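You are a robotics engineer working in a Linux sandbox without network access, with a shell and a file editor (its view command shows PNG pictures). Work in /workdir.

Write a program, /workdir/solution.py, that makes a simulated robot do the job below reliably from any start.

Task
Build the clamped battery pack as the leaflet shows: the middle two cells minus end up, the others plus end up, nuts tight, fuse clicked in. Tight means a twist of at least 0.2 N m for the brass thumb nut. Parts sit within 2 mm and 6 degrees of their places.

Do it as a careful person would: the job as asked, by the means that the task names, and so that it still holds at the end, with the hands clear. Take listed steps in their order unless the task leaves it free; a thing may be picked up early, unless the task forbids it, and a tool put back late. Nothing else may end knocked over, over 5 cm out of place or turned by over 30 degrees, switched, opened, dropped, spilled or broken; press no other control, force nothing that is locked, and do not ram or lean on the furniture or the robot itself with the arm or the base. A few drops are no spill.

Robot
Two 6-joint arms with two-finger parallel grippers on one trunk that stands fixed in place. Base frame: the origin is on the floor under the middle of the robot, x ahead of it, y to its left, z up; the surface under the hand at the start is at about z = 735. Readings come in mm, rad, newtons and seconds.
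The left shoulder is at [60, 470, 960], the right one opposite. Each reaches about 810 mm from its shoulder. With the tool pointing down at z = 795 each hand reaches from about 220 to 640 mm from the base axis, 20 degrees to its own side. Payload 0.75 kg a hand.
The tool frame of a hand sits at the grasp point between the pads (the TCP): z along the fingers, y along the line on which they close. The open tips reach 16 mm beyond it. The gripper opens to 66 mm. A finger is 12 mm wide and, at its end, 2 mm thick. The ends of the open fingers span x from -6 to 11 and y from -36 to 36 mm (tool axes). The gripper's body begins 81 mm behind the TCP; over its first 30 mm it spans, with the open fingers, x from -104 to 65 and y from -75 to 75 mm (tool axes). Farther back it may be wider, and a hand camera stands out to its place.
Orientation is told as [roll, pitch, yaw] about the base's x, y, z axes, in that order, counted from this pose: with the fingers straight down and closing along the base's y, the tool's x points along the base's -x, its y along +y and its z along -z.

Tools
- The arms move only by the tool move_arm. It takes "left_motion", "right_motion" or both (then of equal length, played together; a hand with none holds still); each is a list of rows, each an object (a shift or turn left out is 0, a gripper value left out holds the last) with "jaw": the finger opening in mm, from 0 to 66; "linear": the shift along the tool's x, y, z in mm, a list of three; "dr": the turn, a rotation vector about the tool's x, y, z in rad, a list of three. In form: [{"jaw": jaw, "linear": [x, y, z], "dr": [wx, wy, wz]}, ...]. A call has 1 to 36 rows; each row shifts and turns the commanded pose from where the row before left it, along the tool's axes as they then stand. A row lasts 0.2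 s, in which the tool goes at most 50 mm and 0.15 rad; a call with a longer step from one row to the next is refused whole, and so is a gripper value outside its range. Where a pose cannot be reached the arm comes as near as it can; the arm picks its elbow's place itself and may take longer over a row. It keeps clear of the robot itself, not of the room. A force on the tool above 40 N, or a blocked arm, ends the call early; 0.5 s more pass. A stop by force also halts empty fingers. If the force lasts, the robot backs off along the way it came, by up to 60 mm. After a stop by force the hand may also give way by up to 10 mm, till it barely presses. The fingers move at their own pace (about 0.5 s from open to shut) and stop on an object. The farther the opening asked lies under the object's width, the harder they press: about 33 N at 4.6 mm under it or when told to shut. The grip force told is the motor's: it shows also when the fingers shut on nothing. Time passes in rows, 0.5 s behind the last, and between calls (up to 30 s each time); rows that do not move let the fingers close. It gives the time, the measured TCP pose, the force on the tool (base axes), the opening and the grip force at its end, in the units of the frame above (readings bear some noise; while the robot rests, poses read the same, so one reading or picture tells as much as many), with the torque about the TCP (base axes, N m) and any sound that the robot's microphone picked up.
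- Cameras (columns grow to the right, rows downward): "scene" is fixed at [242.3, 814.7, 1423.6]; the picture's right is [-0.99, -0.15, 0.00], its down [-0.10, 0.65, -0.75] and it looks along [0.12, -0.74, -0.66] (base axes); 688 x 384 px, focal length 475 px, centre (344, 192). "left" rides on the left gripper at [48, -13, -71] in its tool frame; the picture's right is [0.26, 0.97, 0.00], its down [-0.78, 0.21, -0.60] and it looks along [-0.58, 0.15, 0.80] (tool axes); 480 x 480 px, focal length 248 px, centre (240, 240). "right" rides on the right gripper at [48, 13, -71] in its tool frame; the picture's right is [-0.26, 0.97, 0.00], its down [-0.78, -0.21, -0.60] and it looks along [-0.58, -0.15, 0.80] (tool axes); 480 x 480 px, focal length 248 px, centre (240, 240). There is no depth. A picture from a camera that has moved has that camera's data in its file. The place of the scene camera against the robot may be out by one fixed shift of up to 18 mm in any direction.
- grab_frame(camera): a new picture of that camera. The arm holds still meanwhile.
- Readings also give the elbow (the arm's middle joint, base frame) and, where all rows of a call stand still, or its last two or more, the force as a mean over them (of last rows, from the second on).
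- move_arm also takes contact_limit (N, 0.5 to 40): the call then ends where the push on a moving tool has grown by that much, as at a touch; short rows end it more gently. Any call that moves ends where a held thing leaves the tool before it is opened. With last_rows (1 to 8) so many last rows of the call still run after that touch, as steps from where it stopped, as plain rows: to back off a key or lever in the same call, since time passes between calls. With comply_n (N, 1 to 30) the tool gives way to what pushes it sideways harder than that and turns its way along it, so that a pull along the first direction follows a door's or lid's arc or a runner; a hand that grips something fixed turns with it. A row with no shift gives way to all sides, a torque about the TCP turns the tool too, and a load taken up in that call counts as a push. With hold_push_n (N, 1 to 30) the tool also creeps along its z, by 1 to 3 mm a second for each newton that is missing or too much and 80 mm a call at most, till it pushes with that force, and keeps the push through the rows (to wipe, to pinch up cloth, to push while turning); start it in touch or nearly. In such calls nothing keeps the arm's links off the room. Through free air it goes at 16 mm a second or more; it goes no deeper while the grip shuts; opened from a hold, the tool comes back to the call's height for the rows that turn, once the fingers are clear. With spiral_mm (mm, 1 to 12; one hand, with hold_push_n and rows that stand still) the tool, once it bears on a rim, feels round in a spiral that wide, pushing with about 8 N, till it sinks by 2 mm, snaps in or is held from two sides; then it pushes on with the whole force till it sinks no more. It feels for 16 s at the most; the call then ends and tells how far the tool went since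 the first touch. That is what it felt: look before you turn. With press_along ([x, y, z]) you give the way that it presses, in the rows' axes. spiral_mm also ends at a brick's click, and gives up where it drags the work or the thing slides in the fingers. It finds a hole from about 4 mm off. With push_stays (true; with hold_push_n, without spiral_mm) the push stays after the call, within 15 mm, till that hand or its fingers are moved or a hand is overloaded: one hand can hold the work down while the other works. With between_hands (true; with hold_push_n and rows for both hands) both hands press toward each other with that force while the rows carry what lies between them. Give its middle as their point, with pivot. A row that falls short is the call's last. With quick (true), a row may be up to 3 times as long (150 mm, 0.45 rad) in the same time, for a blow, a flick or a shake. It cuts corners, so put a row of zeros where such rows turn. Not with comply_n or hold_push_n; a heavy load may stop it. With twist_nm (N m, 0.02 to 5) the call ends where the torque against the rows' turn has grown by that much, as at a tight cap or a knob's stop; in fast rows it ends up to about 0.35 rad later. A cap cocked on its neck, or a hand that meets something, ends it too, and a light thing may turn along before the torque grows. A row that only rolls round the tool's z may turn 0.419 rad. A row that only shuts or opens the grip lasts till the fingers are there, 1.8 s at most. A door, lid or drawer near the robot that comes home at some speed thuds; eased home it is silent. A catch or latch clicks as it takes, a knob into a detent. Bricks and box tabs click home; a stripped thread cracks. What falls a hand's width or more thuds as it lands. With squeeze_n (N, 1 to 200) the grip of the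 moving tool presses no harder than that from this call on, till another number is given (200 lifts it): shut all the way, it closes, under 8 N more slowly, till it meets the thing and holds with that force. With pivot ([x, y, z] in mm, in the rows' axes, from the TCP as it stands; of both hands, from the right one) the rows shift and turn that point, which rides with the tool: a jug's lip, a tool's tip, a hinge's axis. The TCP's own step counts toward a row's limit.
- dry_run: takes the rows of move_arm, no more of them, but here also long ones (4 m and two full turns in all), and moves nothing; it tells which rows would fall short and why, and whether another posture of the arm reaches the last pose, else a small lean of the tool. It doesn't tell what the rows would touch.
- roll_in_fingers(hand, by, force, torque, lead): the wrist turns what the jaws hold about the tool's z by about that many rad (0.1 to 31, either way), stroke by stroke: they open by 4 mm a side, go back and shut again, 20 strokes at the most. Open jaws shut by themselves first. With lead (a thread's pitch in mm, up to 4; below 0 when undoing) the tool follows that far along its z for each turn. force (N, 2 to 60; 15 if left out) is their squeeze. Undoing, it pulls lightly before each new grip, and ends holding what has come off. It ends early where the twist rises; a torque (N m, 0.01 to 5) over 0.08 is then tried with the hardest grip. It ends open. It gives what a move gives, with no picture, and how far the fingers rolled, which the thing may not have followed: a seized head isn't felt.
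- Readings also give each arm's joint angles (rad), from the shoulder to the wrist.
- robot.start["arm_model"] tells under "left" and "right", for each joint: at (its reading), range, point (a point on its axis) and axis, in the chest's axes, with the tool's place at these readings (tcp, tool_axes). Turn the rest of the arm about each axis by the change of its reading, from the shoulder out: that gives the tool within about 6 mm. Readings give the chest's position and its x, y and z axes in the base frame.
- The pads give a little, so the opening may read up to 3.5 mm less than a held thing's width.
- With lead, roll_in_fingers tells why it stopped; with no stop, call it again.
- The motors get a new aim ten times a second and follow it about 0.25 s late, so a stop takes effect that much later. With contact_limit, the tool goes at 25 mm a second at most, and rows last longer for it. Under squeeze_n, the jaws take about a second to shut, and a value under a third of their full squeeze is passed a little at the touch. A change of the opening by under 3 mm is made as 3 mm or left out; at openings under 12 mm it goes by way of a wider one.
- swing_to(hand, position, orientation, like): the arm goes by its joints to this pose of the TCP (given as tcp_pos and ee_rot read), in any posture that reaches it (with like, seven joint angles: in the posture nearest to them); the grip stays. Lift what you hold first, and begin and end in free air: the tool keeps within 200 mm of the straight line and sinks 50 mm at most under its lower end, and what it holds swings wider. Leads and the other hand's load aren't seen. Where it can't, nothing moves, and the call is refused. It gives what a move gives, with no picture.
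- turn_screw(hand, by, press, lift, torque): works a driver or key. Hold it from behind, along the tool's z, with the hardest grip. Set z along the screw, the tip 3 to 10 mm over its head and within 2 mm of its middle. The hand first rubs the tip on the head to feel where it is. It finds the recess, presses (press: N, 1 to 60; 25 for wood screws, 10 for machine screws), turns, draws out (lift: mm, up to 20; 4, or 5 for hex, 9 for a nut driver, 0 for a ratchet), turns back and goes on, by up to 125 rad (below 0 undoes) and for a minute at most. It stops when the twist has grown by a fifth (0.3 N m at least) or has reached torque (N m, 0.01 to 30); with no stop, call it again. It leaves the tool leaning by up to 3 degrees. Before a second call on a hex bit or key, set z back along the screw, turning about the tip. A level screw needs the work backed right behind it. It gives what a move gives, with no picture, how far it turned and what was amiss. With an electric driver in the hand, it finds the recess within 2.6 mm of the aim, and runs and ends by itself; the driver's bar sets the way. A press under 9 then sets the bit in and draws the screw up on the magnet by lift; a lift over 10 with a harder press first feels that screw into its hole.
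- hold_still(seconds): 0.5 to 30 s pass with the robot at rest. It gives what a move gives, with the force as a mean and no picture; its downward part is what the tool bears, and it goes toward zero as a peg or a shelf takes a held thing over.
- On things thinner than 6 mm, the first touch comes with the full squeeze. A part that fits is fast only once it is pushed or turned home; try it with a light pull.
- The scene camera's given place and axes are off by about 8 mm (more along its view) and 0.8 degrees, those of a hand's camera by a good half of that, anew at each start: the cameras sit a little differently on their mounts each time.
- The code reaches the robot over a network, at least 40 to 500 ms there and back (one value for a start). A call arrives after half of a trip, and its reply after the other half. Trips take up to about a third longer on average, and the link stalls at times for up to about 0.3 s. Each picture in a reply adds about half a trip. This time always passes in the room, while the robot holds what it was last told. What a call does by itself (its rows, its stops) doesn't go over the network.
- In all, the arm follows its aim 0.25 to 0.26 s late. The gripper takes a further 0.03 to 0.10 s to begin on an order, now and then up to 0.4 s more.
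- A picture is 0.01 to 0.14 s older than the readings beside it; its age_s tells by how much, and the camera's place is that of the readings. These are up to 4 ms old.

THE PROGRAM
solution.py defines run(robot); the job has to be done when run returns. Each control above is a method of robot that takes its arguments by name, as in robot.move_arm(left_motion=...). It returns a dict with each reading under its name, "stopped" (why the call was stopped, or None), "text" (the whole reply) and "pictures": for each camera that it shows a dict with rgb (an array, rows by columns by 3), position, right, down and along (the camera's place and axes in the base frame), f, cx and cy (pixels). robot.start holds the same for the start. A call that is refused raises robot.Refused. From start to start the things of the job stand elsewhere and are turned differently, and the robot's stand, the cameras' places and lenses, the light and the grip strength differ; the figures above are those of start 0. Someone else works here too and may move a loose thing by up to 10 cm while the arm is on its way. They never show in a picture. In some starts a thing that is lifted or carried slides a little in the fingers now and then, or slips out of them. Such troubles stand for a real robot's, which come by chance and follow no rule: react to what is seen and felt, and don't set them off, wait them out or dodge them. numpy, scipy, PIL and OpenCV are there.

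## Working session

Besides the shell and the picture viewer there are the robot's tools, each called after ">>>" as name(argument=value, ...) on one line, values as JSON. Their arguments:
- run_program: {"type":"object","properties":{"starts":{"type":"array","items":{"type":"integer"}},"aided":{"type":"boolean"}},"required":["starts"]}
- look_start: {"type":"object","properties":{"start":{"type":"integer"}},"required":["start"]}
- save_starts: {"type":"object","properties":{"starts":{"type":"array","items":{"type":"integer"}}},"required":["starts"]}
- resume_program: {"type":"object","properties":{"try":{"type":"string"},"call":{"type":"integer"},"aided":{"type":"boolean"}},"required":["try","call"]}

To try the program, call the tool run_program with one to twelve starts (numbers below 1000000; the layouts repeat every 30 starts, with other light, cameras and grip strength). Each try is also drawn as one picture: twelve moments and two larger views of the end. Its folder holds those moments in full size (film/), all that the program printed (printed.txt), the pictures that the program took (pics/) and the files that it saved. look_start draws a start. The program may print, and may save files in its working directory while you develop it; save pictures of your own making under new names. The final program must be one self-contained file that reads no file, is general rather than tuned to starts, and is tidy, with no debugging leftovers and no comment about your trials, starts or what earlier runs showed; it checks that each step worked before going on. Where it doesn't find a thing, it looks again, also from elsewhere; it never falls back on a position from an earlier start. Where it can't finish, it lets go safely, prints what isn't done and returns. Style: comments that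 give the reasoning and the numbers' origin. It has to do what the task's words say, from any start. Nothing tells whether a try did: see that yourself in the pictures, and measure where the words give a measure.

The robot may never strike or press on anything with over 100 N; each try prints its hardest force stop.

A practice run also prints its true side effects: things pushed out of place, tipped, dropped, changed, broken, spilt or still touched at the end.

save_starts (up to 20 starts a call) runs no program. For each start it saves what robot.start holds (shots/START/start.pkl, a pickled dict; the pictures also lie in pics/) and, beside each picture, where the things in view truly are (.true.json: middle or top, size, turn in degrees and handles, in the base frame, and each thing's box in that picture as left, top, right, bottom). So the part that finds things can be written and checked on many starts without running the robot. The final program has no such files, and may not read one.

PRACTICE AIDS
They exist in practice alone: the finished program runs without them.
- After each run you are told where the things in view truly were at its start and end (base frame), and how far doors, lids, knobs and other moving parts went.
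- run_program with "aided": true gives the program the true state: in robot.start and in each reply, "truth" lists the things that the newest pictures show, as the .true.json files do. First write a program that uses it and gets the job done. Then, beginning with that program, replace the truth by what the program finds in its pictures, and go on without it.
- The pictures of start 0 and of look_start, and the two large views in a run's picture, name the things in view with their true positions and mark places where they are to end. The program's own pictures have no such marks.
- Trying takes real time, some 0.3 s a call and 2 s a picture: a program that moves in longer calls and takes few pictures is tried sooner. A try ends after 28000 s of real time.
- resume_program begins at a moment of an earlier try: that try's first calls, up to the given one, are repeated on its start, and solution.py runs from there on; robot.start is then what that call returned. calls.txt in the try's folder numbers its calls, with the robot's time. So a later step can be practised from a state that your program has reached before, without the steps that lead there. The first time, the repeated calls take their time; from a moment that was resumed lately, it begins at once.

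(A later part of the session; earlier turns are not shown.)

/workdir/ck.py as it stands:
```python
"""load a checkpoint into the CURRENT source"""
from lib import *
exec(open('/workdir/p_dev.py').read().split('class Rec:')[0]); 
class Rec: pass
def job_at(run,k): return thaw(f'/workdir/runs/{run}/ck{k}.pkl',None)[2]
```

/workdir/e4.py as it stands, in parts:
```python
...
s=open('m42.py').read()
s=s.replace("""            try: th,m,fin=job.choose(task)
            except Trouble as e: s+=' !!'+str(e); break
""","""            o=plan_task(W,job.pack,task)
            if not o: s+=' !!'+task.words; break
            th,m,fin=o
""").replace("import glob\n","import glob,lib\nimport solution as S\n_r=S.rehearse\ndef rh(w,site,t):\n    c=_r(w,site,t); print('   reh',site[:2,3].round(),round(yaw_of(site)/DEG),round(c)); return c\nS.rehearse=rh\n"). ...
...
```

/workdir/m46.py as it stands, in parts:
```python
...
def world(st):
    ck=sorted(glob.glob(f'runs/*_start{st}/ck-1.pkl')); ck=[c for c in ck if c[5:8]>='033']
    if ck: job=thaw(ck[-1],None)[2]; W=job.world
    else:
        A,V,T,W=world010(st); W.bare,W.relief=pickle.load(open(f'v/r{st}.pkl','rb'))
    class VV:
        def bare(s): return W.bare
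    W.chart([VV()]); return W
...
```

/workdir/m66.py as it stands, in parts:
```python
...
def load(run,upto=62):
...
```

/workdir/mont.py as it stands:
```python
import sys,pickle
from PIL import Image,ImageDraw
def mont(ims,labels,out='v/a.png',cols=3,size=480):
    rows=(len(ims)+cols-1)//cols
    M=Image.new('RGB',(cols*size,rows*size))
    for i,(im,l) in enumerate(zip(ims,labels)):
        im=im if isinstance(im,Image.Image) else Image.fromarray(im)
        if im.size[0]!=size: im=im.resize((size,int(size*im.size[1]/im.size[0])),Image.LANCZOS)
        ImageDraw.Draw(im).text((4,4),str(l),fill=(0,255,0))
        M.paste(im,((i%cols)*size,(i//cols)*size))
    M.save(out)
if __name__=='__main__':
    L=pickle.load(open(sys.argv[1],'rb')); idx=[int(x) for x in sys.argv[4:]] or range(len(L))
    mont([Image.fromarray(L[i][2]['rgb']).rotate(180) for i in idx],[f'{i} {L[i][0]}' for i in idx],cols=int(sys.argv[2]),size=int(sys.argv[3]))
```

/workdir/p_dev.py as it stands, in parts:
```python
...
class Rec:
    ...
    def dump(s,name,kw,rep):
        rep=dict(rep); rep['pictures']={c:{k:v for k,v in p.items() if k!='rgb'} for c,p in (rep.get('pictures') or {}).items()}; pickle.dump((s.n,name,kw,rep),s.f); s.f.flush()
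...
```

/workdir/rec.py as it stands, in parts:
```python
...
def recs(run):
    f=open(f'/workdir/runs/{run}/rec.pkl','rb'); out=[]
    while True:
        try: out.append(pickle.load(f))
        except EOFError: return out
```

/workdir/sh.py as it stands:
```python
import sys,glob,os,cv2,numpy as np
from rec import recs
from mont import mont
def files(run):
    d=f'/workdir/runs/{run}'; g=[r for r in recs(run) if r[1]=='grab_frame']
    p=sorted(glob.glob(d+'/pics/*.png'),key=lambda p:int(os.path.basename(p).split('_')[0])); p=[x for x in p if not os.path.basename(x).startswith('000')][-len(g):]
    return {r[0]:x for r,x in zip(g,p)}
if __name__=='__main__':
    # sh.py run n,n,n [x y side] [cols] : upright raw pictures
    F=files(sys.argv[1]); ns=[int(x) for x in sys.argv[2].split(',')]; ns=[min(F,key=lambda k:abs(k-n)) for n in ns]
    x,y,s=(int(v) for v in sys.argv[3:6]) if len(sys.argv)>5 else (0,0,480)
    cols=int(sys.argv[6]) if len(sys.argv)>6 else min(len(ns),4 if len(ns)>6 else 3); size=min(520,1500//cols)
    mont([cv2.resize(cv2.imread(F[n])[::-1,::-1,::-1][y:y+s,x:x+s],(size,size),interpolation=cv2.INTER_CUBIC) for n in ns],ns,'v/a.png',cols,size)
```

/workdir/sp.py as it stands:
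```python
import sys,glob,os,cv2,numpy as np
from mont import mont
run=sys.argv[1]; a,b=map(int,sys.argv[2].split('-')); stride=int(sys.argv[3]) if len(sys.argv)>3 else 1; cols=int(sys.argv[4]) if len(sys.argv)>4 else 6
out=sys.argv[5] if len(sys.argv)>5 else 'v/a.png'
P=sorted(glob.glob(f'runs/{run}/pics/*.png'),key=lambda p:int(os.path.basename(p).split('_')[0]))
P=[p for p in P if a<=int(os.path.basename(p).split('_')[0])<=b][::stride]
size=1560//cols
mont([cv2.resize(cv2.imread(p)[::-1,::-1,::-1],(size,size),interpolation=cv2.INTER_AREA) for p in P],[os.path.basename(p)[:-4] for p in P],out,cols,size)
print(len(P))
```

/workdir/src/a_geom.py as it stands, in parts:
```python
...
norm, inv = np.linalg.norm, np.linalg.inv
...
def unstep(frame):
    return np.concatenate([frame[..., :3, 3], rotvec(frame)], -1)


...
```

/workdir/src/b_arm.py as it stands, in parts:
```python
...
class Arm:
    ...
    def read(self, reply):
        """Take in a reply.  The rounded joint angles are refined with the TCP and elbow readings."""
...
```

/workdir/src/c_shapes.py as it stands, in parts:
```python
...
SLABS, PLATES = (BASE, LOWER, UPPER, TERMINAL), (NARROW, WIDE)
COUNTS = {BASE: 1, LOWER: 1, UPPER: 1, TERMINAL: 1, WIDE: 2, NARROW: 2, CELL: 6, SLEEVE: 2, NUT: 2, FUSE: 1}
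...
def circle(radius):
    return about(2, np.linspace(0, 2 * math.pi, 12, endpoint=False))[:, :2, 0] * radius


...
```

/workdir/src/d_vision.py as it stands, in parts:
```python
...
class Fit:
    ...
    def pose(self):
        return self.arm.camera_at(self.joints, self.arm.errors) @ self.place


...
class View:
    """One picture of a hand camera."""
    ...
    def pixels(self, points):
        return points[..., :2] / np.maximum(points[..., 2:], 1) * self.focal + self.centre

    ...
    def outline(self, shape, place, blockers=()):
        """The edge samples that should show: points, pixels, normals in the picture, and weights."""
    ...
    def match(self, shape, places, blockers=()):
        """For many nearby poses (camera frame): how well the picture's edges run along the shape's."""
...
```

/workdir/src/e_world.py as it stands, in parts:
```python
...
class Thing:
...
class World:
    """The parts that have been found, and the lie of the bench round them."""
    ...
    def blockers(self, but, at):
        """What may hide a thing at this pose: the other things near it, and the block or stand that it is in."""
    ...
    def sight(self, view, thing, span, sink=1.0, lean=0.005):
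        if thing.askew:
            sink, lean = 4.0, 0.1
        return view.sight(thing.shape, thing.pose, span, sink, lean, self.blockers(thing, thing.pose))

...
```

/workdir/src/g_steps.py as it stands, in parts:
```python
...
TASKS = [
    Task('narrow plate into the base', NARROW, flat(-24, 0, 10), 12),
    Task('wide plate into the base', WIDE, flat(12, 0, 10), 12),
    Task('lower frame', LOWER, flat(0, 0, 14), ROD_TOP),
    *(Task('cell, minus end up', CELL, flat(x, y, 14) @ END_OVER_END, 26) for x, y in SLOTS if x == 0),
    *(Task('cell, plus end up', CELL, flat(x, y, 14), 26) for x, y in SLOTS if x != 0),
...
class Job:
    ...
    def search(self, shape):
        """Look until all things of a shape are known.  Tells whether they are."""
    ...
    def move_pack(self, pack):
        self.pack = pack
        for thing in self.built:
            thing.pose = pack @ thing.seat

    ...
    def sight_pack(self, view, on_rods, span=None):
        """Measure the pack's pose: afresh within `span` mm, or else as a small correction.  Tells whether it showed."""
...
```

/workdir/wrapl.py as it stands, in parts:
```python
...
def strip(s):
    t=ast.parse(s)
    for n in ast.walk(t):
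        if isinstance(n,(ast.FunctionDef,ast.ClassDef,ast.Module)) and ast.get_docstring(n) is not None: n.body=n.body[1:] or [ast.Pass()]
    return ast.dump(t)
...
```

```bash
cd /workdir && python3 sp.py 045_start182 595-700 1 6 v/a.png; python3 sp.py 045_start181 566-680 1 6 v/b.png
```

```text
21
28
```

View /workdir/v/a.png

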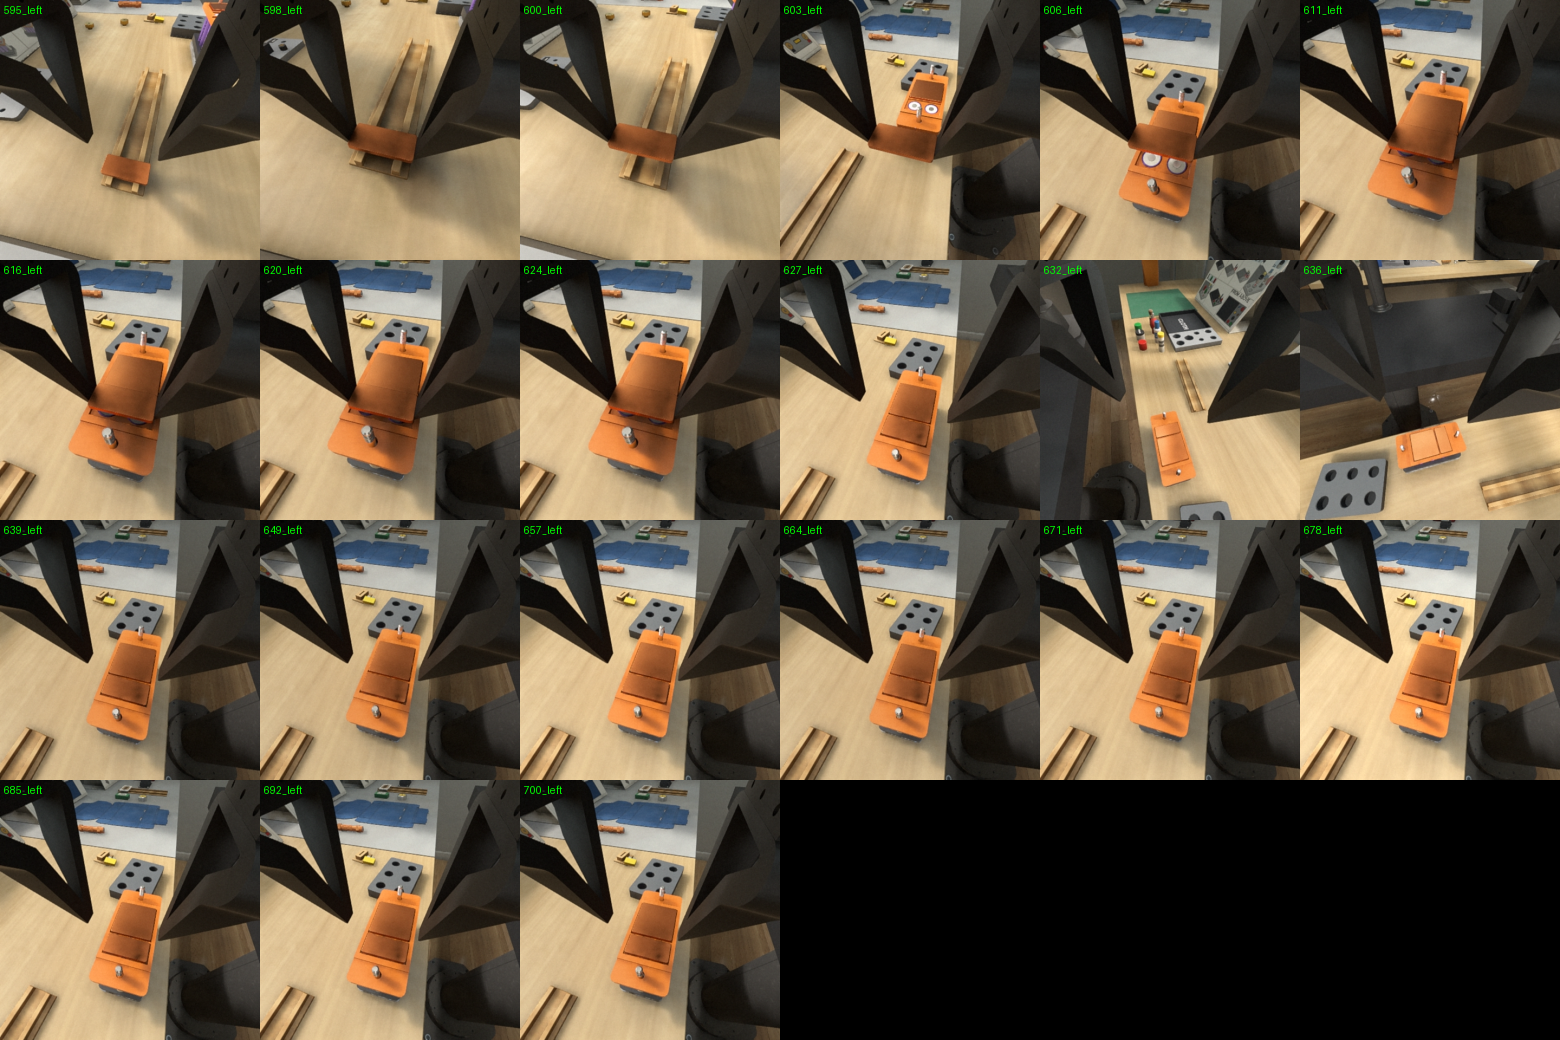

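View /workdir/v/b.png

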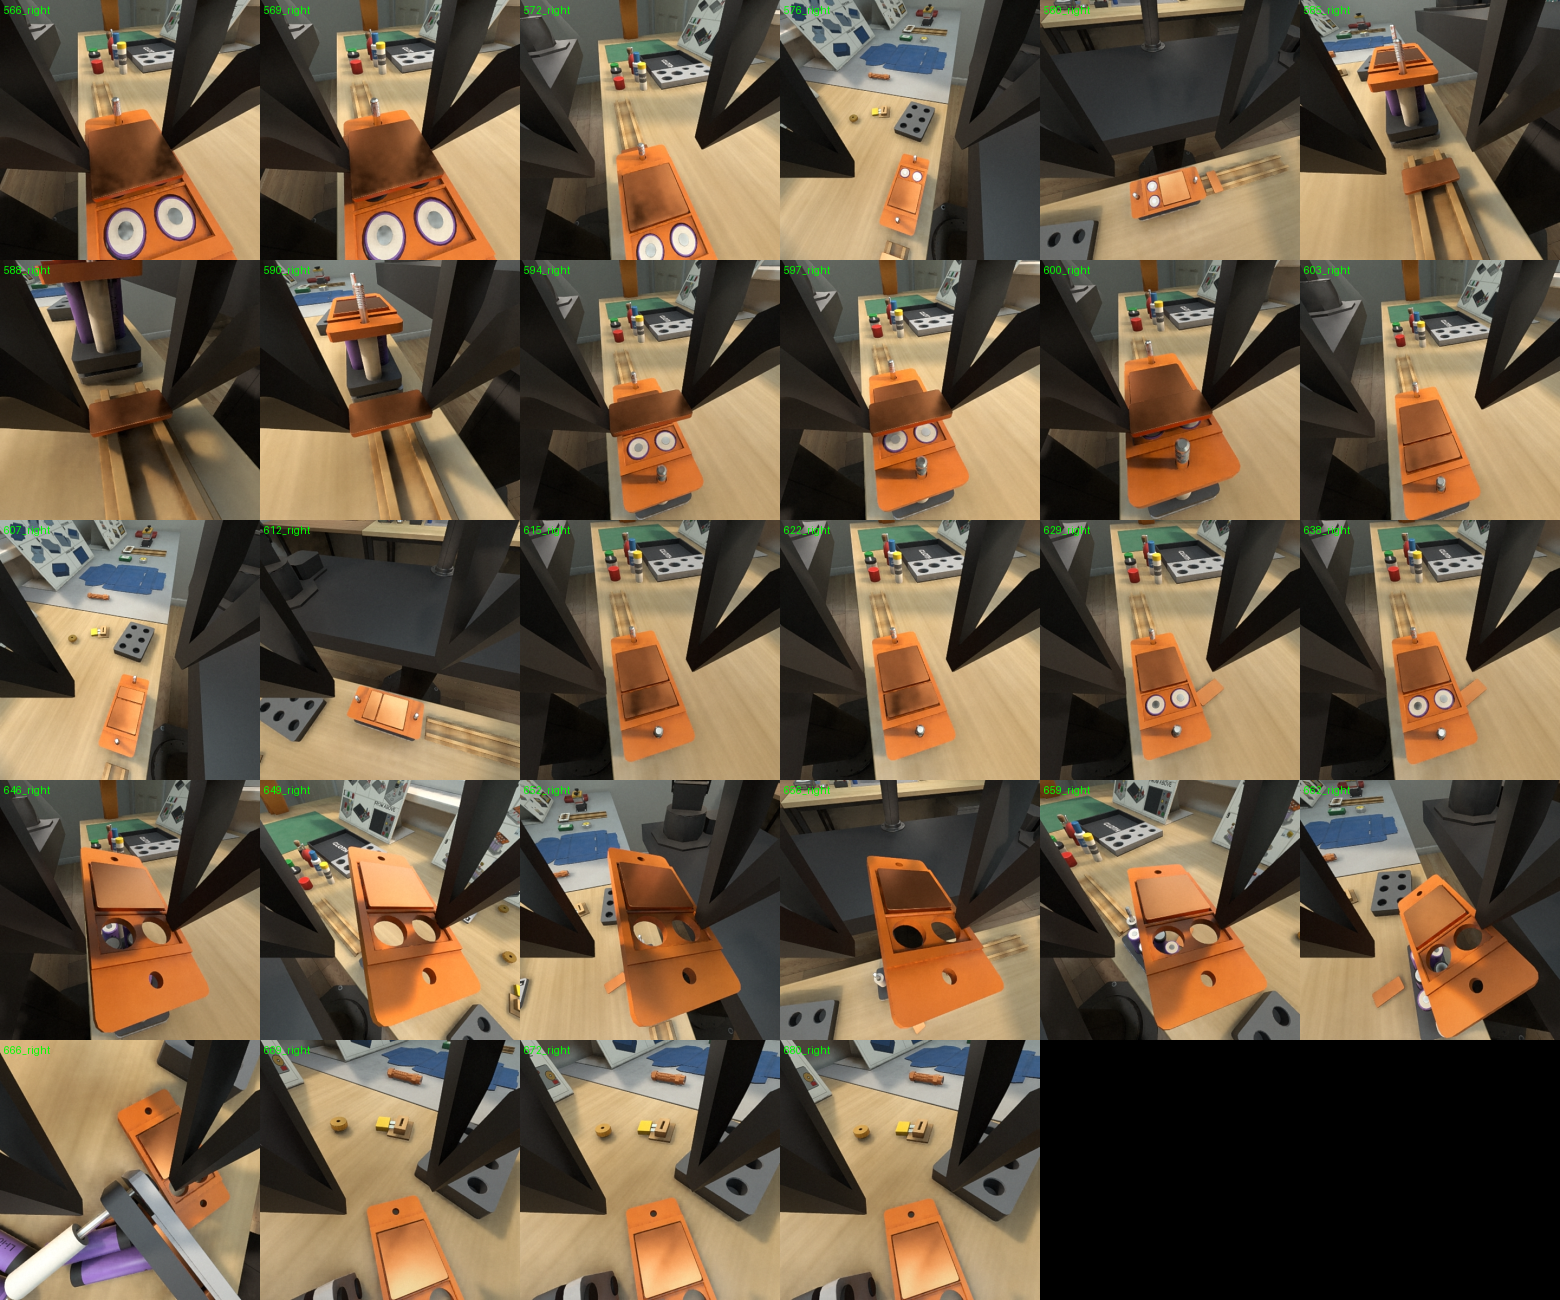

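```bash
cd /workdir && python3 sp.py 045_start174 300-760 3 7 v/a.png; python3 - <<'E'
import json,glob
for f in glob.glob('shots/27/pics/*scene*.true.json'):
    d=json.load(open(f)); d=d if isinstance(d,list) else d.get('things',d)
    for t in d:
        if 'nut' in str(t): print(str(t)[:140])
E
ls runs/045_start174/pics/*.png | xargs -n1 basename | sort -n | sed -n '25,130p' | tr '\n' ' '; python3 sp.py 045_start177 690-800 1 6 v/b.png
```

```text
32
085_left.png 090_left.png 096_left.png 100_left.png 104_left.png 110_left.png 117_left.png 120_left.png 126_left.png 128_left.png 133_left.png 136_left.png 145_left.png 148_left.png 151_left.png 159_right.png 164_right.png 170_left.png 173_left.png 175_left.png 179_left.png 182_left.png 190_left.png 197_left.png 202_left.png 206_left.png 214_left.png 219_left.png 223_left.png 228_left.png 233_left.png 236_left.png 242_right.png 245_right.png 251_left.png 254_left.png 256_left.png 260_left.png 263_left.png 266_left.png 280_left.png 285_right.png 288_right.png 291_right.png 294_right.png 297_right.png 303_right.png 308_right.png 312_right.png 314_right.png 318_right.png 321_right.png 331_right.png 335_right.png 339_right.png 341_right.png 345_right.png 348_right.png 355_right.png 359_right.png 362_right.png 364_right.png 368_right.png 371_right.png 380_right.png 384_right.png 388_right.png 390_right.png 393_right.png 396_right.png 404_right.png 409_right.png 412_right.png 414_right.png 417_right.png 420_right.png 426_right.png 432_left.png 435_left.png 437_left.png 440_left.png 443_left.png 450_left.png 455_left.png 463_left.png 471_left.png 478_left.png 486_left.png 493_left.png 501_left.png 517_left.png 522_left.png 525_left.png 527_left.png 530_left.png 533_left.png 537_left.png 542_left.png 546_left.png 550_left.png 554_left.png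 559_left.png 563_left.png 568_left.png 583_left.png 588_left.png 30
```

View /workdir/v/a.png

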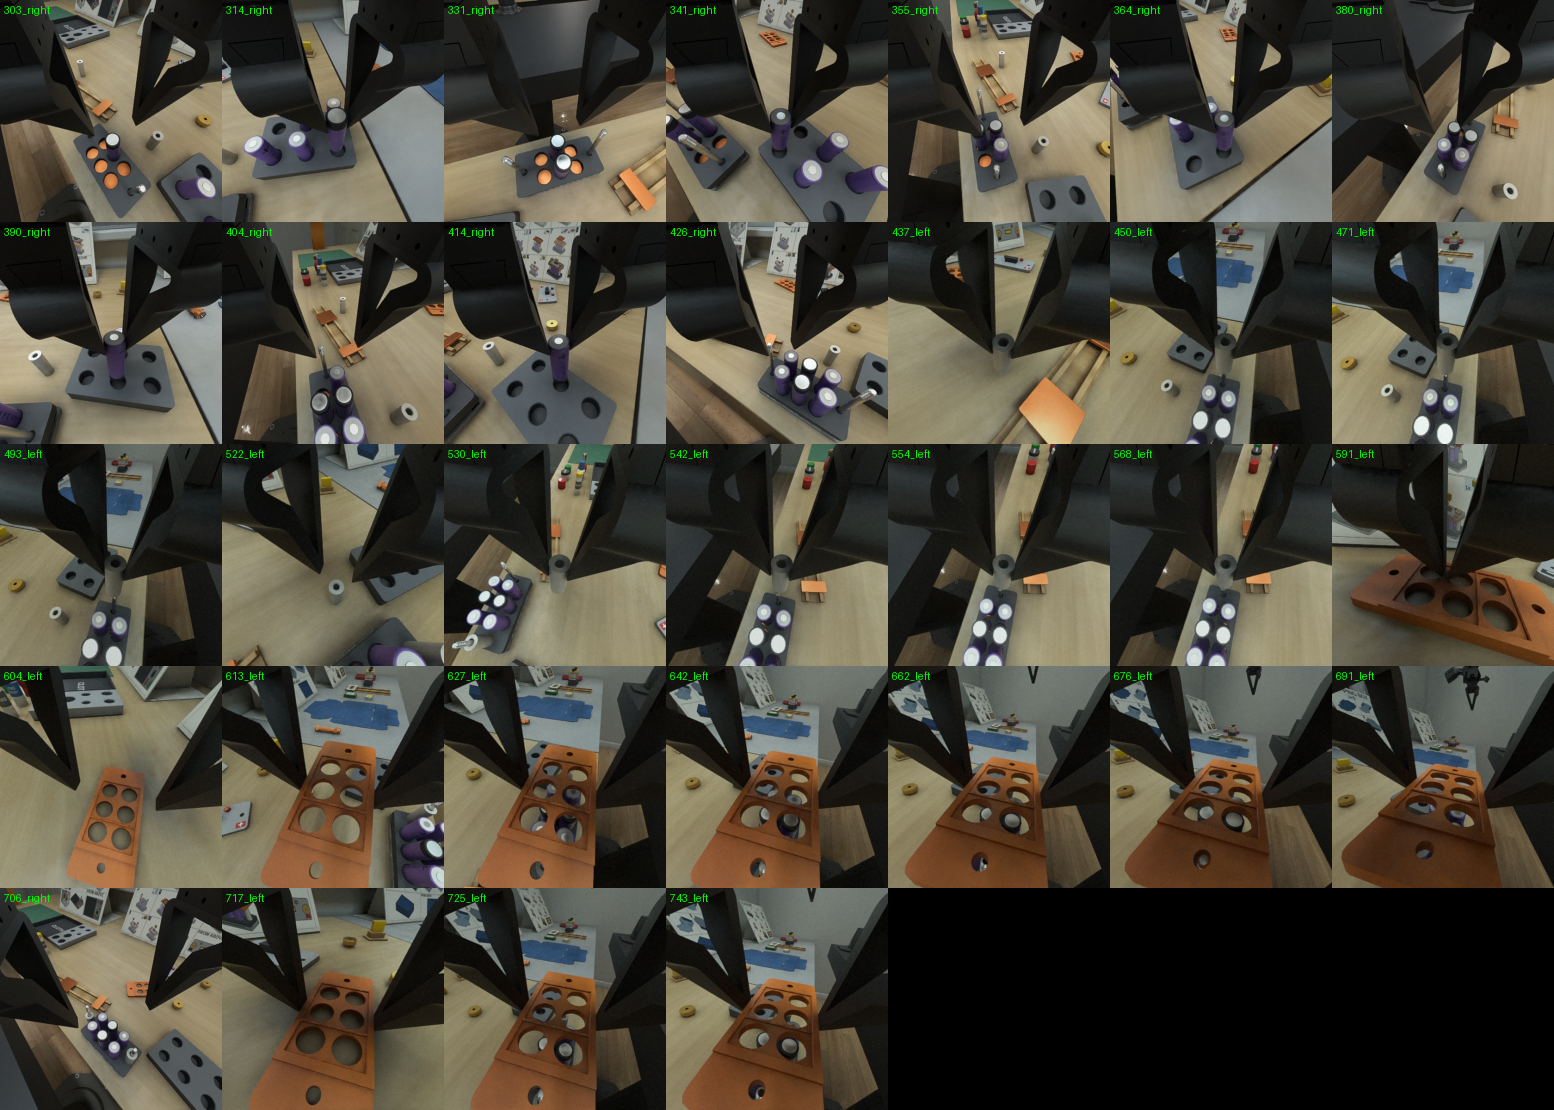

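```bash
cd /workdir && python3 sp.py 045_start174 190-285 1 5 v/a.png; ls shots/27 shots/27/pics; grep -o '"[^"]*nut[^}]*' shots/27/pics/000_scene.true.json | head -3
```

```text
20
shots/27:
pics
start.pkl

shots/27/pics:
000_left.json
000_left.png
000_left.true.json
000_right.json
000_right.png
000_right.true.json
000_scene.json
000_scene.png
000_scene.true.json
```

View /workdir/v/a.png

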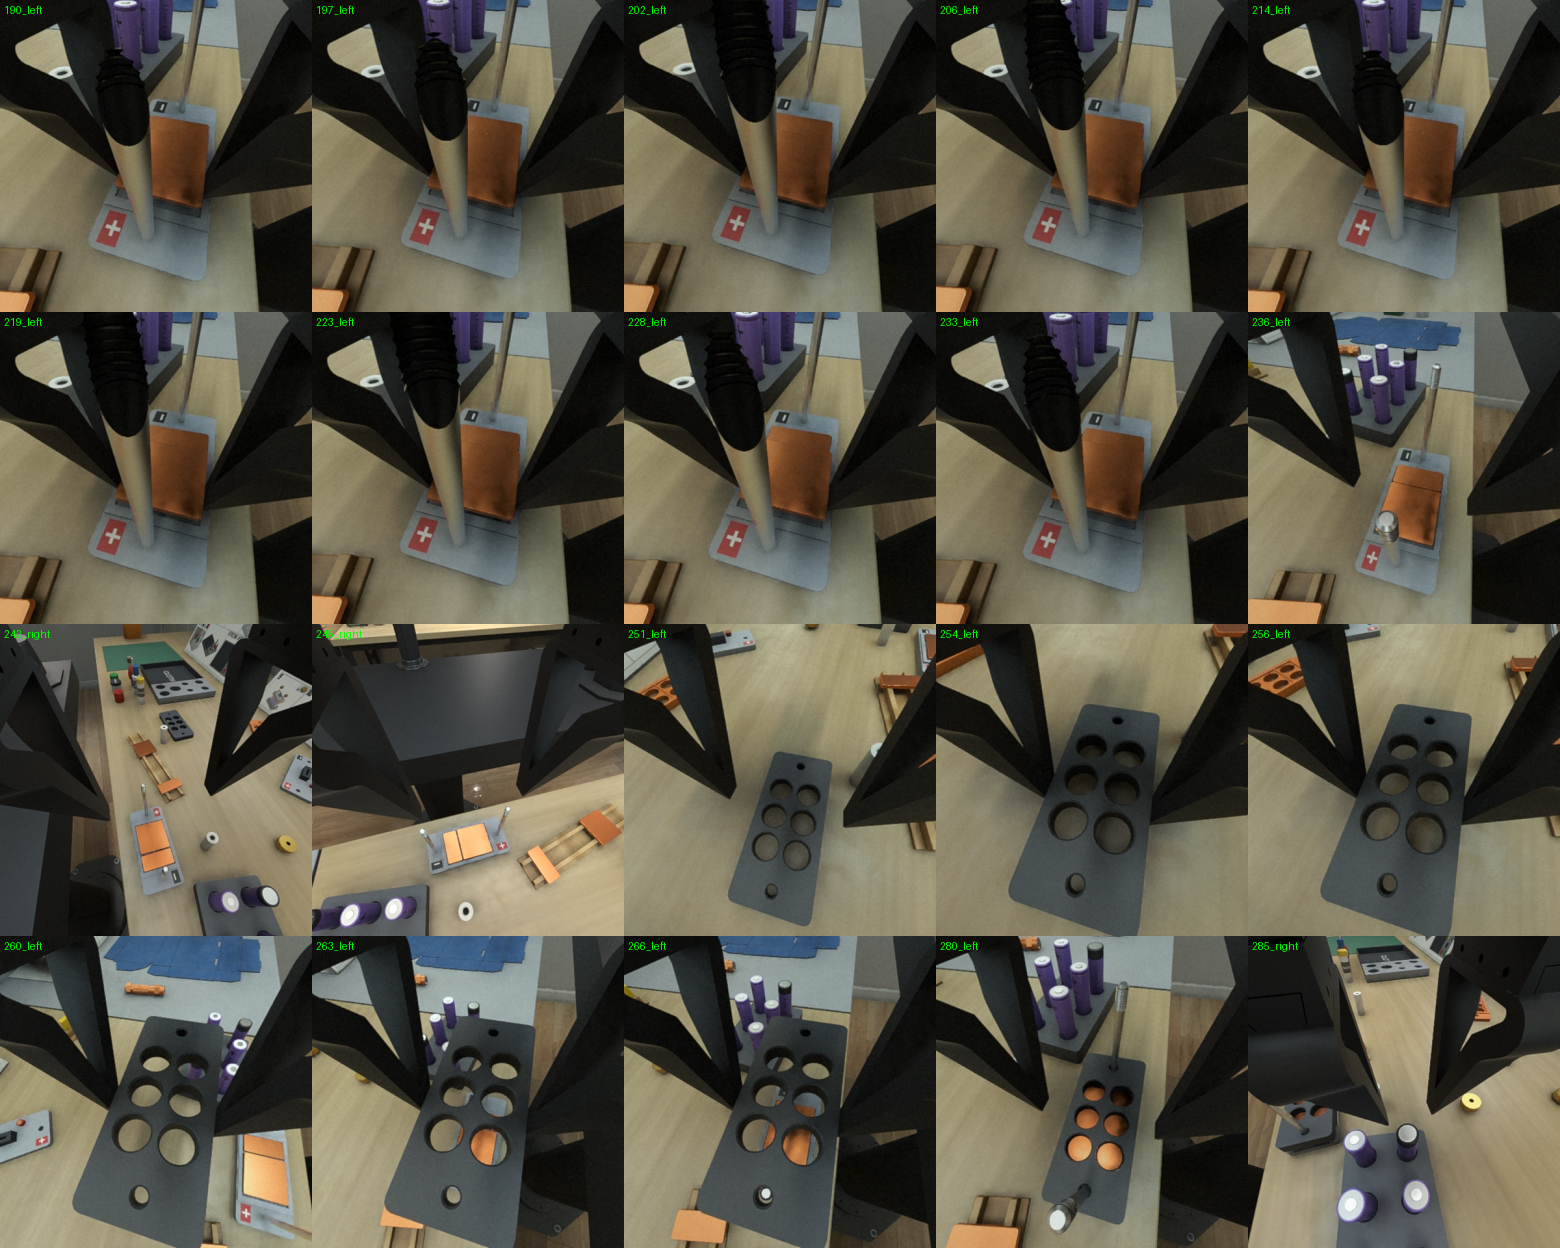

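```bash
cd /workdir && export OMP_NUM_THREADS=1 OPENBLAS_NUM_THREADS=1; cat rec.py; cat m72.py; cat rp.py | head -40; grep -h -A1 'offset.*plate' runs/044_start161/log.txt | grep -v terminal | head -12; python3 - <<'E'
from rec import recs
r=recs('044_start161')
for n,name,kw,rep in r:
    if name=='grab_frame' and n>180:
        print(n,[t for t in rep['truth'] if 'copper' in str(t) or 'base' in str(t)][:3]); break
E
```

```text
import pickle
def recs(run):
    f=open(f'/workdir/runs/{run}/rec.pkl','rb'); out=[]
    while True:
        try: out.append(pickle.load(f))
        except EOFError: return out
import sys
from ck import *
from rec import recs
from sh import files
def views_at(job,run,ns):
    RR=recs(run); by={r[0]:r for r in RR}; F=files(run); V=[]
    for n in ns:
        n=min(F,key=lambda k:abs(k-n)); side=by[n][2]['camera']; arm=job.arms[side=='right']
        m=max(k for k in by if k<n and f'{side}_joint angles' in by[k][3]); arm.read(by[m][3])
        V.append(View(dict(by[n][3]['pictures'][side],rgb=cv2.imread(F[n])[...,::-1].copy()),arm))
    return V
def setup(run,k,shape,near,lost):
    job=job_at(run,k); w=job.world
    for t in w.things+w.stays: t.__dict__.setdefault('askew',False); t.__dict__.setdefault('twists',[0,0])
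    for a in job.arms: a.__dict__.setdefault('heard','')
    t=min(w.all(shape),key=lambda t:norm(t.middle[:2]-near)); w.forget(t); w.last_seen[shape]=np.array(lost,float); return job
def trials_of(self,shape,views):
    trials=[]
    for host in self.things:
        if norm(host.middle[:2] - self.last_seen[shape][:2]) < 170:
            top = carry(host.pose, host.shape.hulls[0])[:, 2].max()
            spots = np.insert(MAP[distance_to(host.footprint()) < 6], 2, top, axis=1)
            for rest in rests_on_bench(shape):
                for yaw in np.arange(0, math.pi, 5 * DEG):
                    places = pose(spots, rot(Z * yaw)) @ rest
                    scores = sum(view.match(shape, inv(view.camera) @ places) for view in views)
                    trials.append((scores.max(), places[scores.argmax()],host))
    return sorted(trials,key=lambda t:-t[0])
if __name__=='__main__':
    run='041_start129'; job=setup(run,0,NARROW,(304,290),(312,217,810)); w=job.world
    for ns in ([100,104],[100,104,107,111]):
        V=views_at(job,run,ns); t0=time.time(); T=trials_of(w,NARROW,V); print(time.time()-t0)
        for s,at,h in T[:12]:
            th=Thing(NARROW,at,True); fits=[w.sight(v,th,4) for v in V]
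            print('%.2f'%(s/len(V)),at[:3,3].round(),round(yaw_of(at)/DEG),h.shape.name,[f and (round(f.share,2),round(f.shown,2),(f.pose-at)[:3,3].round().tolist()) for f in fits])
"""replay(run,k0,k1): rerun the run's own solution.py on its recorded replies; gives namespace and views"""
import glob,pickle,os,cv2,numpy as np,io
from rec import recs
from mont import mont
np.set_printoptions(suppress=True,linewidth=200,precision=2)
def replay(run,k0,k1=None,src=None):
    d=f'/workdir/runs/{run}'; G={}; exec(compile(open(src or d+'/solution.py').read(),'sol','exec'),G); RR=recs(run)
    pics=[p for p in sorted(glob.glob(d+'/pics/*.png'),key=lambda p:int(os.path.basename(p).split('_')[0])) if not os.path.basename(p).startswith('000')]
    grabs=[r for r in RR if r[1]=='grab_frame']; pics=pics[-len(grabs):]; files={r[0]:p for r,p in zip(grabs,pics)}; by={r[0]:r for r in RR}
    class F:
        Refused=Exception; n=0; t=0; start=RR[0][3]
        def __getattr__(s,name):
            def call(**kw):
                s.n+=1; n,nm,k,rep=by[s.n]; assert nm==name,(s.n,nm,name); s.t=rep.get('t',s.t)
                for c,p in rep['pictures'].items(): p['rgb']=cv2.imread(files[n])[...,::-1].copy()
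                return rep
            return call
    R=G['R']=F(); G['LOGF']=io.StringIO(); G['instrument'](); V={}
    def keep(s,c,r,arm): V[R.n]=r; r.cam=arm.mount is not None and r.camera; r.held=arm.held and (arm.held.shape,arm.held.grip); r.file=files[R.n]
    G['wrapm'](G['Job'],'look',after=keep)
    if k0==-2: job=G['Job'](R)
    else: k,R.n,job=G['thaw'](f'{d}/ck{k0}.pkl',R)
    try:
        for k in range(k0,k1 if k1 is not None else k0+1): G['dostep'](job,k) if 'dostep' in G else job.survey() if k==-2 else job.place_base() if k==-1 else job.do(G['TASKS'][k])
    except Exception as e: print('ended',repr(e))
    return G,job,V
COL=[(0,255,0),(255,0,255),(0,200,255),(255,255,0),(255,0,0)]
def show(v,which=None,size=600,crop=None,dots=True):
    items=[x for x in getattr(v,'drawn',[]) if x[1] and (which is None or x[0].name in which)]
    UV=[v.outline(sh,f.place,bl)[1] for sh,f,bl in items]
    if crop is None and UV:
        uv=np.vstack(UV); lo,hi=uv.min(0)-10,uv.max(0)+10; side=(hi-lo).max(); lo=(lo+hi-side)/2
    elif crop in(None,0): lo,side=np.zeros(2),480
    else: lo,side=np.array(crop[:2]),crop[2]
    M=np.array([[-1,0,lo[0]+side],[0,-1,lo[1]+side]])*(size/side); im=cv2.warpAffine(v.rgb,M,(size,size),flags=cv2.INTER_CUBIC)
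    for k,uv in enumerate(UV if dots else []):
        for p in uv@M[:,:2].T+M[:,2]: cv2.circle(im,tuple((p*16).astype(int)),14,COL[k%5],-1,cv2.LINE_AA,4)
    return im
def sheet(V,ns,cols=3,size=520,out='v/a.png',**k): mont([show(V[n],size=size,**k) for n in ns],ns,out,cols,size)
def keep(run,V): pickle.dump({n:dict(rgb=v.rgb,f=v.focal,c=v.centre,joints=v.joints,jaw=v.jaw,err=v.arm.errors,mount=v.arm.mount,wood=v.arm.wood,side=v.arm.side,held=v.held and (v.held[0].name,v.held[1]),drawn=[(s.name,f and f.place,[(o.name,p) for o,p in b]) for s,f,b in getattr(v,'drawn',[])]) for n,v in V.items()},open(f'/workdir/v/V_{run}.pkl','wb'))
 113    236   offset narrow plate narr:0.95/1.00 [-0.3,-1.8,1.6] [2.1,-0.,-0.1]
 113    236  NOT SEATED narrow plate into the base
--
 145    304   offset narrow plate narr:1.00/0.53 [-0.,0.2,0.2] [0.7,-0.6,-0.1]
 145    304 STEP 1 wide plate into the base wall 675 cpu 74
--
 178    372   offset narrow plate narr:1.00/0.53 [-0.1,-0.1,-0.3] [0.7,0.9,-0.9]
 178    372   pack True narr:1.00/0.53 base:0.93/0.80 [-0.2,-0.4,-0.1,-0.2,0.2,0.1]
--
 178    372   offset wide plate wide:1.00/0.76 [0.,-0.1,0.3] [-2.5,0.8,-0.3]
 178    372 STEP 2 lower frame wall 733 cpu 75
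--
181 [{'name': 'pack base', 'centre': [301.0, 70.0, 786.0], 'size': [124.0, 58.0, 102.0], 'yaw': 89.0, 'tilt': 0, 'foot_top_z': [735.0, 837.0]}, {'name': 'narrow copper plate', 'centre': [301.0, 46.0, 747.0], 'size': [21.0, 46.0, 4.0], 'yaw': 89.0, 'tilt': 0, 'foot_top_z': [745.0, 749.0]}, {'name': 'wide copper plate', 'centre': [302.0, 81.0, 747.0], 'size': [45.0, 46.0, 4.0], 'yaw': -91.0, 'tilt': 0, 'foot_top_z': [745.0, 749.0]}]
```

```bash
cd /workdir && export OMP_NUM_THREADS=1 OPENBLAS_NUM_THREADS=1; cat ck.py; cat > m80.py <<'E'
import glob,re,os,pickle,numpy as np
from rec import recs
from scipy.spatial.transform import Rotation as Ro
np.set_printoptions(suppress=True,precision=1,linewidth=200)
out=[]
for d in sorted(glob.glob('runs/03[89]_*')+glob.glob('runs/04[014]_*')):
    run=d[5:]
    if not os.path.exists(d+'/log.txt'): continue
    L=open(d+'/log.txt').read().split('\n'); RR=recs(run); G={r[0]:r for r in RR if r[1]=='grab_frame'}; k=-2
    for i,l in enumerate(L):
        if m:=re.search(r'STEP (-?\d+)',l): k=int(m[1])
        m=re.match(r'\s*(\d+)\s+\d+\s+offset (narrow|wide) plate \S+ (.*)',l)
        if not m: continue
        n=int(m[1]); ns=[g for g in G if g<=n][-3:]
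        T=[t for g in ns[::-1] for t in G[g][3].get('truth',[])]
        base=next((t for t in T if t['name']=='pack base'),None)
        if not base: continue
        z=747 if k<5 else 816
        c=[t for t in T if t['name']==m[2]+' copper plate' and np.hypot(*(np.subtract(t['centre'],base['centre'])[:2]))<45 and abs(t['centre'][2]-z)<12]
        t=c[0] if c else None
        label=None if not t else int(t['foot_top_z'][1]-z-2>=1 or t['tilt']>=1)
        out.append(dict(run=run,n=n,ns=ns,k=k,kind=m[2],meas=m[3],t=t,base=base,bad=label,verdict='NOT SEATED' in L[i+1]))
pickle.dump(out,open('v/insp.pkl','wb'))
import collections
print(collections.Counter((o['k']>5,o['kind'],o['bad'],o['verdict']) for o in out))
for o in out:
    if o['bad'] or o['verdict']: print(o['run'],o['n'],o['k'],o['kind'],'bad',o['bad'],'verdict',int(o['verdict']),o['meas'],o['t'] and (o['t']['tilt'],o['t']['foot_top_z']))
E
python3 m80.py
```

```text
"""load a checkpoint into the CURRENT source"""
from lib import *
exec(open('/workdir/p_dev.py').read().split('class Rec:')[0]); 
class Rec: pass
def job_at(run,k): return thaw(f'/workdir/runs/{run}/ck{k}.pkl',None)[2]
Counter({(False, 'narrow', 0, False): 117, (True, 'wide', 0, False): 113, (False, 'wide', 0, False): 57, (True, 'narrow', 0, False): 54, (True, 'narrow', 0, True): 9, (True, 'wide', 1, False): 6, (False, 'narrow', 1, True): 4, (True, 'wide', 0, True): 3, (True, 'wide', 1, True): 3, (True, 'narrow', 1, True): 3, (False, 'wide', 1, True): 2, (False, 'wide', None, True): 1, (True, 'wide', None, True): 1, (True, 'narrow', 1, False): 1, (True, 'wide', None, False): 1})
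038_start33 223 1 wide bad 1 verdict 1 [-0.9,0.3,1.5] [0.5,-0.8,-1.6] (3, [745.0, 751.0])
038_start56 177 0 narrow bad 1 verdict 1 [-0.1,1.2,1.4] [-2.7,-0.3,-1.3] (3, [745.0, 751.0])
038_start57 495 12 wide bad 0 verdict 1 [0.2,-0.5,1.6] [6.5,-1.5,-0.4] (0, [814.0, 818.0])
038_start57 553 13 narrow bad 0 verdict 1 [-1.1,-0.6,1.4] [-1.8,0.4,-0.1] (0, [814.0, 818.0])
038_start57 622 13 wide bad 0 verdict 1 [0.5,-0.6,2.3] [5.3,5.6,-1.7] (0, [814.0, 818.0])
038_start60 141 0 narrow bad 1 verdict 1 [-0.2,-3.7,0.9] [2.,-0.1,-1.1] (3, [745.0, 751.0])
038_start67 161 1 wide bad None verdict 1 [-1.2,-5.,1.7] [3.3,-0.5,0.1] None
038_start67 511 12 wide bad None verdict 1 [-0.1,4.9,0.5] [-0.1,-0.3,0.1] None
038_start73 490 13 narrow bad 0 verdict 1 [-1.,0.1,1.6] [-1.,-2.,-0.4] (0, [814.0, 818.0])
039_start109 447 12 wide bad 0 verdict 1 [-0.8,-0.2,0.8] [8.2,-0.2,1.] (0, [814.0, 818.0])
039_start55 539 13 narrow bad 0 verdict 1 [-1.1,0.7,1.5] [-0.1,0.7,-0.1] (0, [814.0, 818.0])
039_start90 544 13 narrow bad 0 verdict 1 [-1.4,0.1,2.1] [-0.6,-2.1,-0.2] (0, [814.0, 818.0])
039_start96 491 13 narrow bad 0 verdict 1 [-0.8,0.7,1.9] [0.8,-2.7,0.3] (0, [814.0, 818.0])
039_start96 523 13 narrow bad 0 verdict 1 [-1.,0.,1.9] [1.2,-0.9,0.3] (0, [814.0, 818.0])
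039_start96 554 13 narrow bad 0 verdict 1 [-0.8,-0.3,0.9] [0.2,-3.4,-0.2] (0, [814.0, 818.0])
039_start96 630 13 wide bad 1 verdict 1 [0.2,5.3,-0.5] [2.3,1.2,-0.5] (1, [814.0, 819.0])
039_start96 630 13 narrow bad 1 verdict 1 [-1.9,-1.5,1.3] [0.6,-1.3,-0.4] (6, [814.0, 821.0])
039_start96 643 13 wide bad 1 verdict 1 [0.2,-6.5,0.6] [-2.4,-1.,-0.6] (1, [814.0, 819.0])
039_start96 695 13 wide bad 1 verdict 0 [-1.,-0.1,0.6] [-0.2,-1.,-0.1] (2, [814.0, 819.0])
040_start125 460 13 narrow bad 0 verdict 1 [-0.8,0.,1.3] [-1.5,-1.8,-0.8] (0, [814.0, 818.0])
040_start131 153 0 narrow bad 1 verdict 1 [1.2,0.3,2.] [0.6,-1.4,0.3] (6, [745.0, 751.0])
041_start150 575 13 narrow bad 1 verdict 0 [0.5,0.5,-0.2] [-0.7,0.1,-0.] (180, [814.0, 818.0])
041_start156 439 12 wide bad 1 verdict 0 [-1.4,-0.1,0.5] [-0.8,0.4,-0.1] (2, [814.0, 819.0])
041_start156 474 13 wide bad 1 verdict 0 [-1.2,-0.2,0.4] [-0.1,2.1,-0.1] (2, [814.0, 819.0])
044_start161 113 0 narrow bad 1 verdict 1 [-0.3,-1.8,1.6] [2.1,-0.,-0.1] (3, [745.0, 751.0])
044_start161 503 13 narrow bad 0 verdict 1 [-1.,0.5,1.7] [-0.8,0.5,0.3] (0, [814.0, 818.0])
044_start165 177 1 wide bad 1 verdict 1 [-0.3,2.3,1.1] [1.,0.8,-0.6] (3, [745.0, 751.0])
044_start168 475 12 wide bad 1 verdict 0 [-1.,-0.2,0.4] [0.4,-1.8,0.1] (2, [814.0, 819.0])
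044_start168 518 13 wide bad 1 verdict 1 [-1.1,-0.2,0.7] [0.3,-1.7,0.] (2, [814.0, 819.0])
044_start168 610 13 narrow bad 1 verdict 1 [2.8,0.6,5.] [-1.5,5.5,0.4] (4, [814.0, 820.0])
044_start168 610 13 wide bad 1 verdict 0 [0.4,0.4,0.1] [-0.4,0.7,0.2] (180, [814.0, 818.0])
044_start168 648 13 wide bad 1 verdict 0 [-0.1,0.1,-0.5] [-1.,-0.4,0.3] (180, [814.0, 818.0])
044_start170 533 13 narrow bad 1 verdict 1 [-1.7,0.,0.9] [-0.4,-1.7,0.1] (4, [814.0, 819.0])
```

```bash
cd /workdir && export OMP_NUM_THREADS=1 OPENBLAS_NUM_THREADS=1; cat > m81.py <<'E'
import pickle,re,numpy as np,sys
np.set_printoptions(suppress=True,precision=2,linewidth=200)
O=pickle.load(open('v/insp.pkl','rb'))
for up in (0,1):
  for kind in ('narrow','wide'):
    M=np.array([[float(x) for x in re.findall(r'-?\d+\.\d*',o['meas'])] for o in O if (o['k']>5)==up and o['kind']==kind and o['bad']==0 and 'None' not in o['meas']])
    print(up,kind,len(M)); print(np.percentile(M,[0,5,50,95,100],axis=0))
E
python3 m81.py
cat > m82.py <<'E'
# cache the inspection views with arm state and pack
from m72 import *
import copy
O=pickle.load(open('v/insp.pkl','rb')); part=int(sys.argv[1]); out=[]
runs=sorted({o['run'] for o in O})[part::2]
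for run in runs:
    RR=recs(run); by={r[0]:r for r in RR}; F=files(run)
    for o in [o for o in O if o['run']==run]:
        ks=[k for k in (o['k']+1,o['k']) if os.path.exists(f'runs/{run}/ck{k}.pkl')]
        job=job_at(run,ks[0]); V=[]
        for n in o['ns']:
            side=by[n][2]['camera']; arm=job.arms[side=='right']; arm.heard=''
            m=max(k for k in by if k<n and f'{side}_joint angles' in by[k][3]); arm.read(by[m][3])
            V.append(dict(file=F[n],pic=by[n][3]['pictures'][side],side=side,joints=arm.joints,jaw=arm.jaw,errors=arm.errors,mount=arm.mount,wood=arm.wood))
        out.append(dict(o,views=V,pack=job.pack,built=[(t.shape.name,t.seat) for t in job.built]))
pickle.dump(out,open(f'v/insp{part}.pkl','wb'))
E
sed -i 's/^import sys/import sys,os/' m72.py; python3 m82.py 0 & python3 m82.py 1; wait
```

```text
0 narrow 116
[[-0.7  -0.8  -1.   -2.   -1.5  -1.4 ]
 [-0.6  -0.5  -0.62 -1.3  -1.1  -0.72]
 [-0.1   0.   -0.1  -0.1   0.65  0.  ]
 [ 0.3   0.5   0.9   0.8   3.4   0.9 ]
 [ 0.4   0.7   2.1   1.9   4.7   1.4 ]]
0 wide 57
[[-0.6  -0.5  -0.7  -2.5  -2.3  -0.5 ]
 [-0.22 -0.5  -0.54 -1.82 -1.34 -0.32]
 [ 0.3   0.    0.4  -0.2   0.3   0.1 ]
 [ 0.72  0.52  1.22  1.52  1.62  0.5 ]
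 [ 0.8   0.7   1.4   2.3   2.8   0.6 ]]
1 narrow 63
[[-1.4  -0.8  -0.7  -1.8  -3.7  -1.2 ]
 [-1.   -0.58 -0.6  -1.1  -2.97 -0.79]
 [-0.1   0.1  -0.1   0.    0.   -0.1 ]
 [ 0.4   0.6   2.1   1.49  1.58  0.49]
 [ 0.5   0.8   2.8   2.2   2.9   0.7 ]]
1 wide 115
[[-0.8  -0.7  -1.1  -6.6  -5.3  -1.7 ]
 [-0.4  -0.6  -0.7  -1.46 -1.62 -0.4 ]
 [ 0.2   0.   -0.2   0.   -0.1   0.  ]
 [ 0.6   0.6   1.4   4.06  1.5   0.5 ]
 [ 0.9   0.8   2.8   8.2   5.6   1.1 ]]
```

```bash
cd /workdir && export OMP_NUM_THREADS=1 OPENBLAS_NUM_THREADS=1; cat > m83.py <<'E'
from lib import *
import pickle,copy
from mont import mont
SH={s.name:s for s in COUNTS}
O=pickle.load(open('v/insp0.pkl','rb'))+pickle.load(open('v/insp1.pkl','rb'))
def prep(o):
    job=object.__new__(Job); V=[]
    for d in o['views']:
        a=object.__new__(Arm); a.side=d['side']; a.sign=1 if a.side=='left' else -1; a.joints=d['joints']; a.jaw=d['jaw']; a.errors=d['errors']; a.mount=d['mount']; a.wood=d['wood']; a.held=None
        V.append(View(dict(d['pic'],rgb=cv2.imread(d['file'])[...,::-1].copy()),a))
    up=o['k']>5; task=TASKS[{(0,'narrow'):0,(0,'wide'):1,(1,'wide'):12,(1,'narrow'):13}[up,o['kind']]]
    job.world=World([]); job.built=[]; thing=None
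    for name,seat in o['built']:
        t=Thing(SH[name],pose()); t.seat=seat
        if t.shape in PLATES and abs(seat[2,3]-task.seat[2,3])<1:
            if t.shape is task.shape or o['k'] in (0,12): continue
        if seat[2,3]>task.seat[2,3]+1: continue
        job.built.append(t)
    job.world.things=list(job.built); job.move_pack(o['pack']); thing=Thing(task.shape,pose()); thing.seat=task.seat.copy()
    return job,V,task,thing
def crop(v,at,items,size=380,half=42):
    c=inv(v.camera)@at; uv=v.pixels(c[:3,3]); side=2*half*v.focal/c[2,3]; lo=uv-side/2
    M=np.array([[-1,0,lo[0]+side],[0,-1,lo[1]+side]])*(size/side); im=cv2.warpAffine(v.rgb,M,(size,size),flags=cv2.INTER_CUBIC)
    for (sh,pl,bl),col in zip(items,[(0,255,0),(0,200,255),(255,0,255)]):
        for p in v.outline(sh,pl,bl)[1]@M[:,:2].T+M[:,2]: cv2.circle(im,tuple((p*16).astype(int)),14,col,-1,cv2.LINE_AA,4)
    return im
def show(keys,out='v/a.png',dots=True):
    ims=[];lab=[]
    for key in keys:
        o=next(o for o in O if (o['run'][-3:].strip('art'),o['n'],o['kind'][0])==key); job,V,task,thing=prep(o)
        for v in V:
            with contextlib.suppress(Trouble): job.sight_pack(v,False,4)
            seat=job.pack@thing.seat; bl=job.world.blockers(thing,seat); f=v.sight(thing.shape,seat,3,1.0,0.02,bl)
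            ims.append(crop(v,seat,[(thing.shape,f.place,[(s,inv(v.camera)@a) for s,a in bl])] if f and dots else [],260,32)); lab.append('%s %.2f '%(key[0],f.share)+str(unstep(inv(seat)@f.pose)[:3].round(1)) if f else '-')
    mont(ims,lab,out,6,260)
if __name__=='__main__':
    show([('57',553,'n'),('73',490,'n'),('90',544,'n'),('96',491,'n'),('125',460,'n'),('161',503,'n'),('109',447,'w'),('57',495,'w'),('156',439,'w'),('168',475,'w')])
E
python3 m83.py; python3 -c "
from lib import *
print([(i,t.words) for i,t in enumerate(TASKS)][10:15])"
```

```text
[(10, 'sleeve'), (11, 'upper frame'), (12, 'wide plate into the upper frame'), (13, 'narrow plate into the upper frame'), (14, 'terminal plate')]
```

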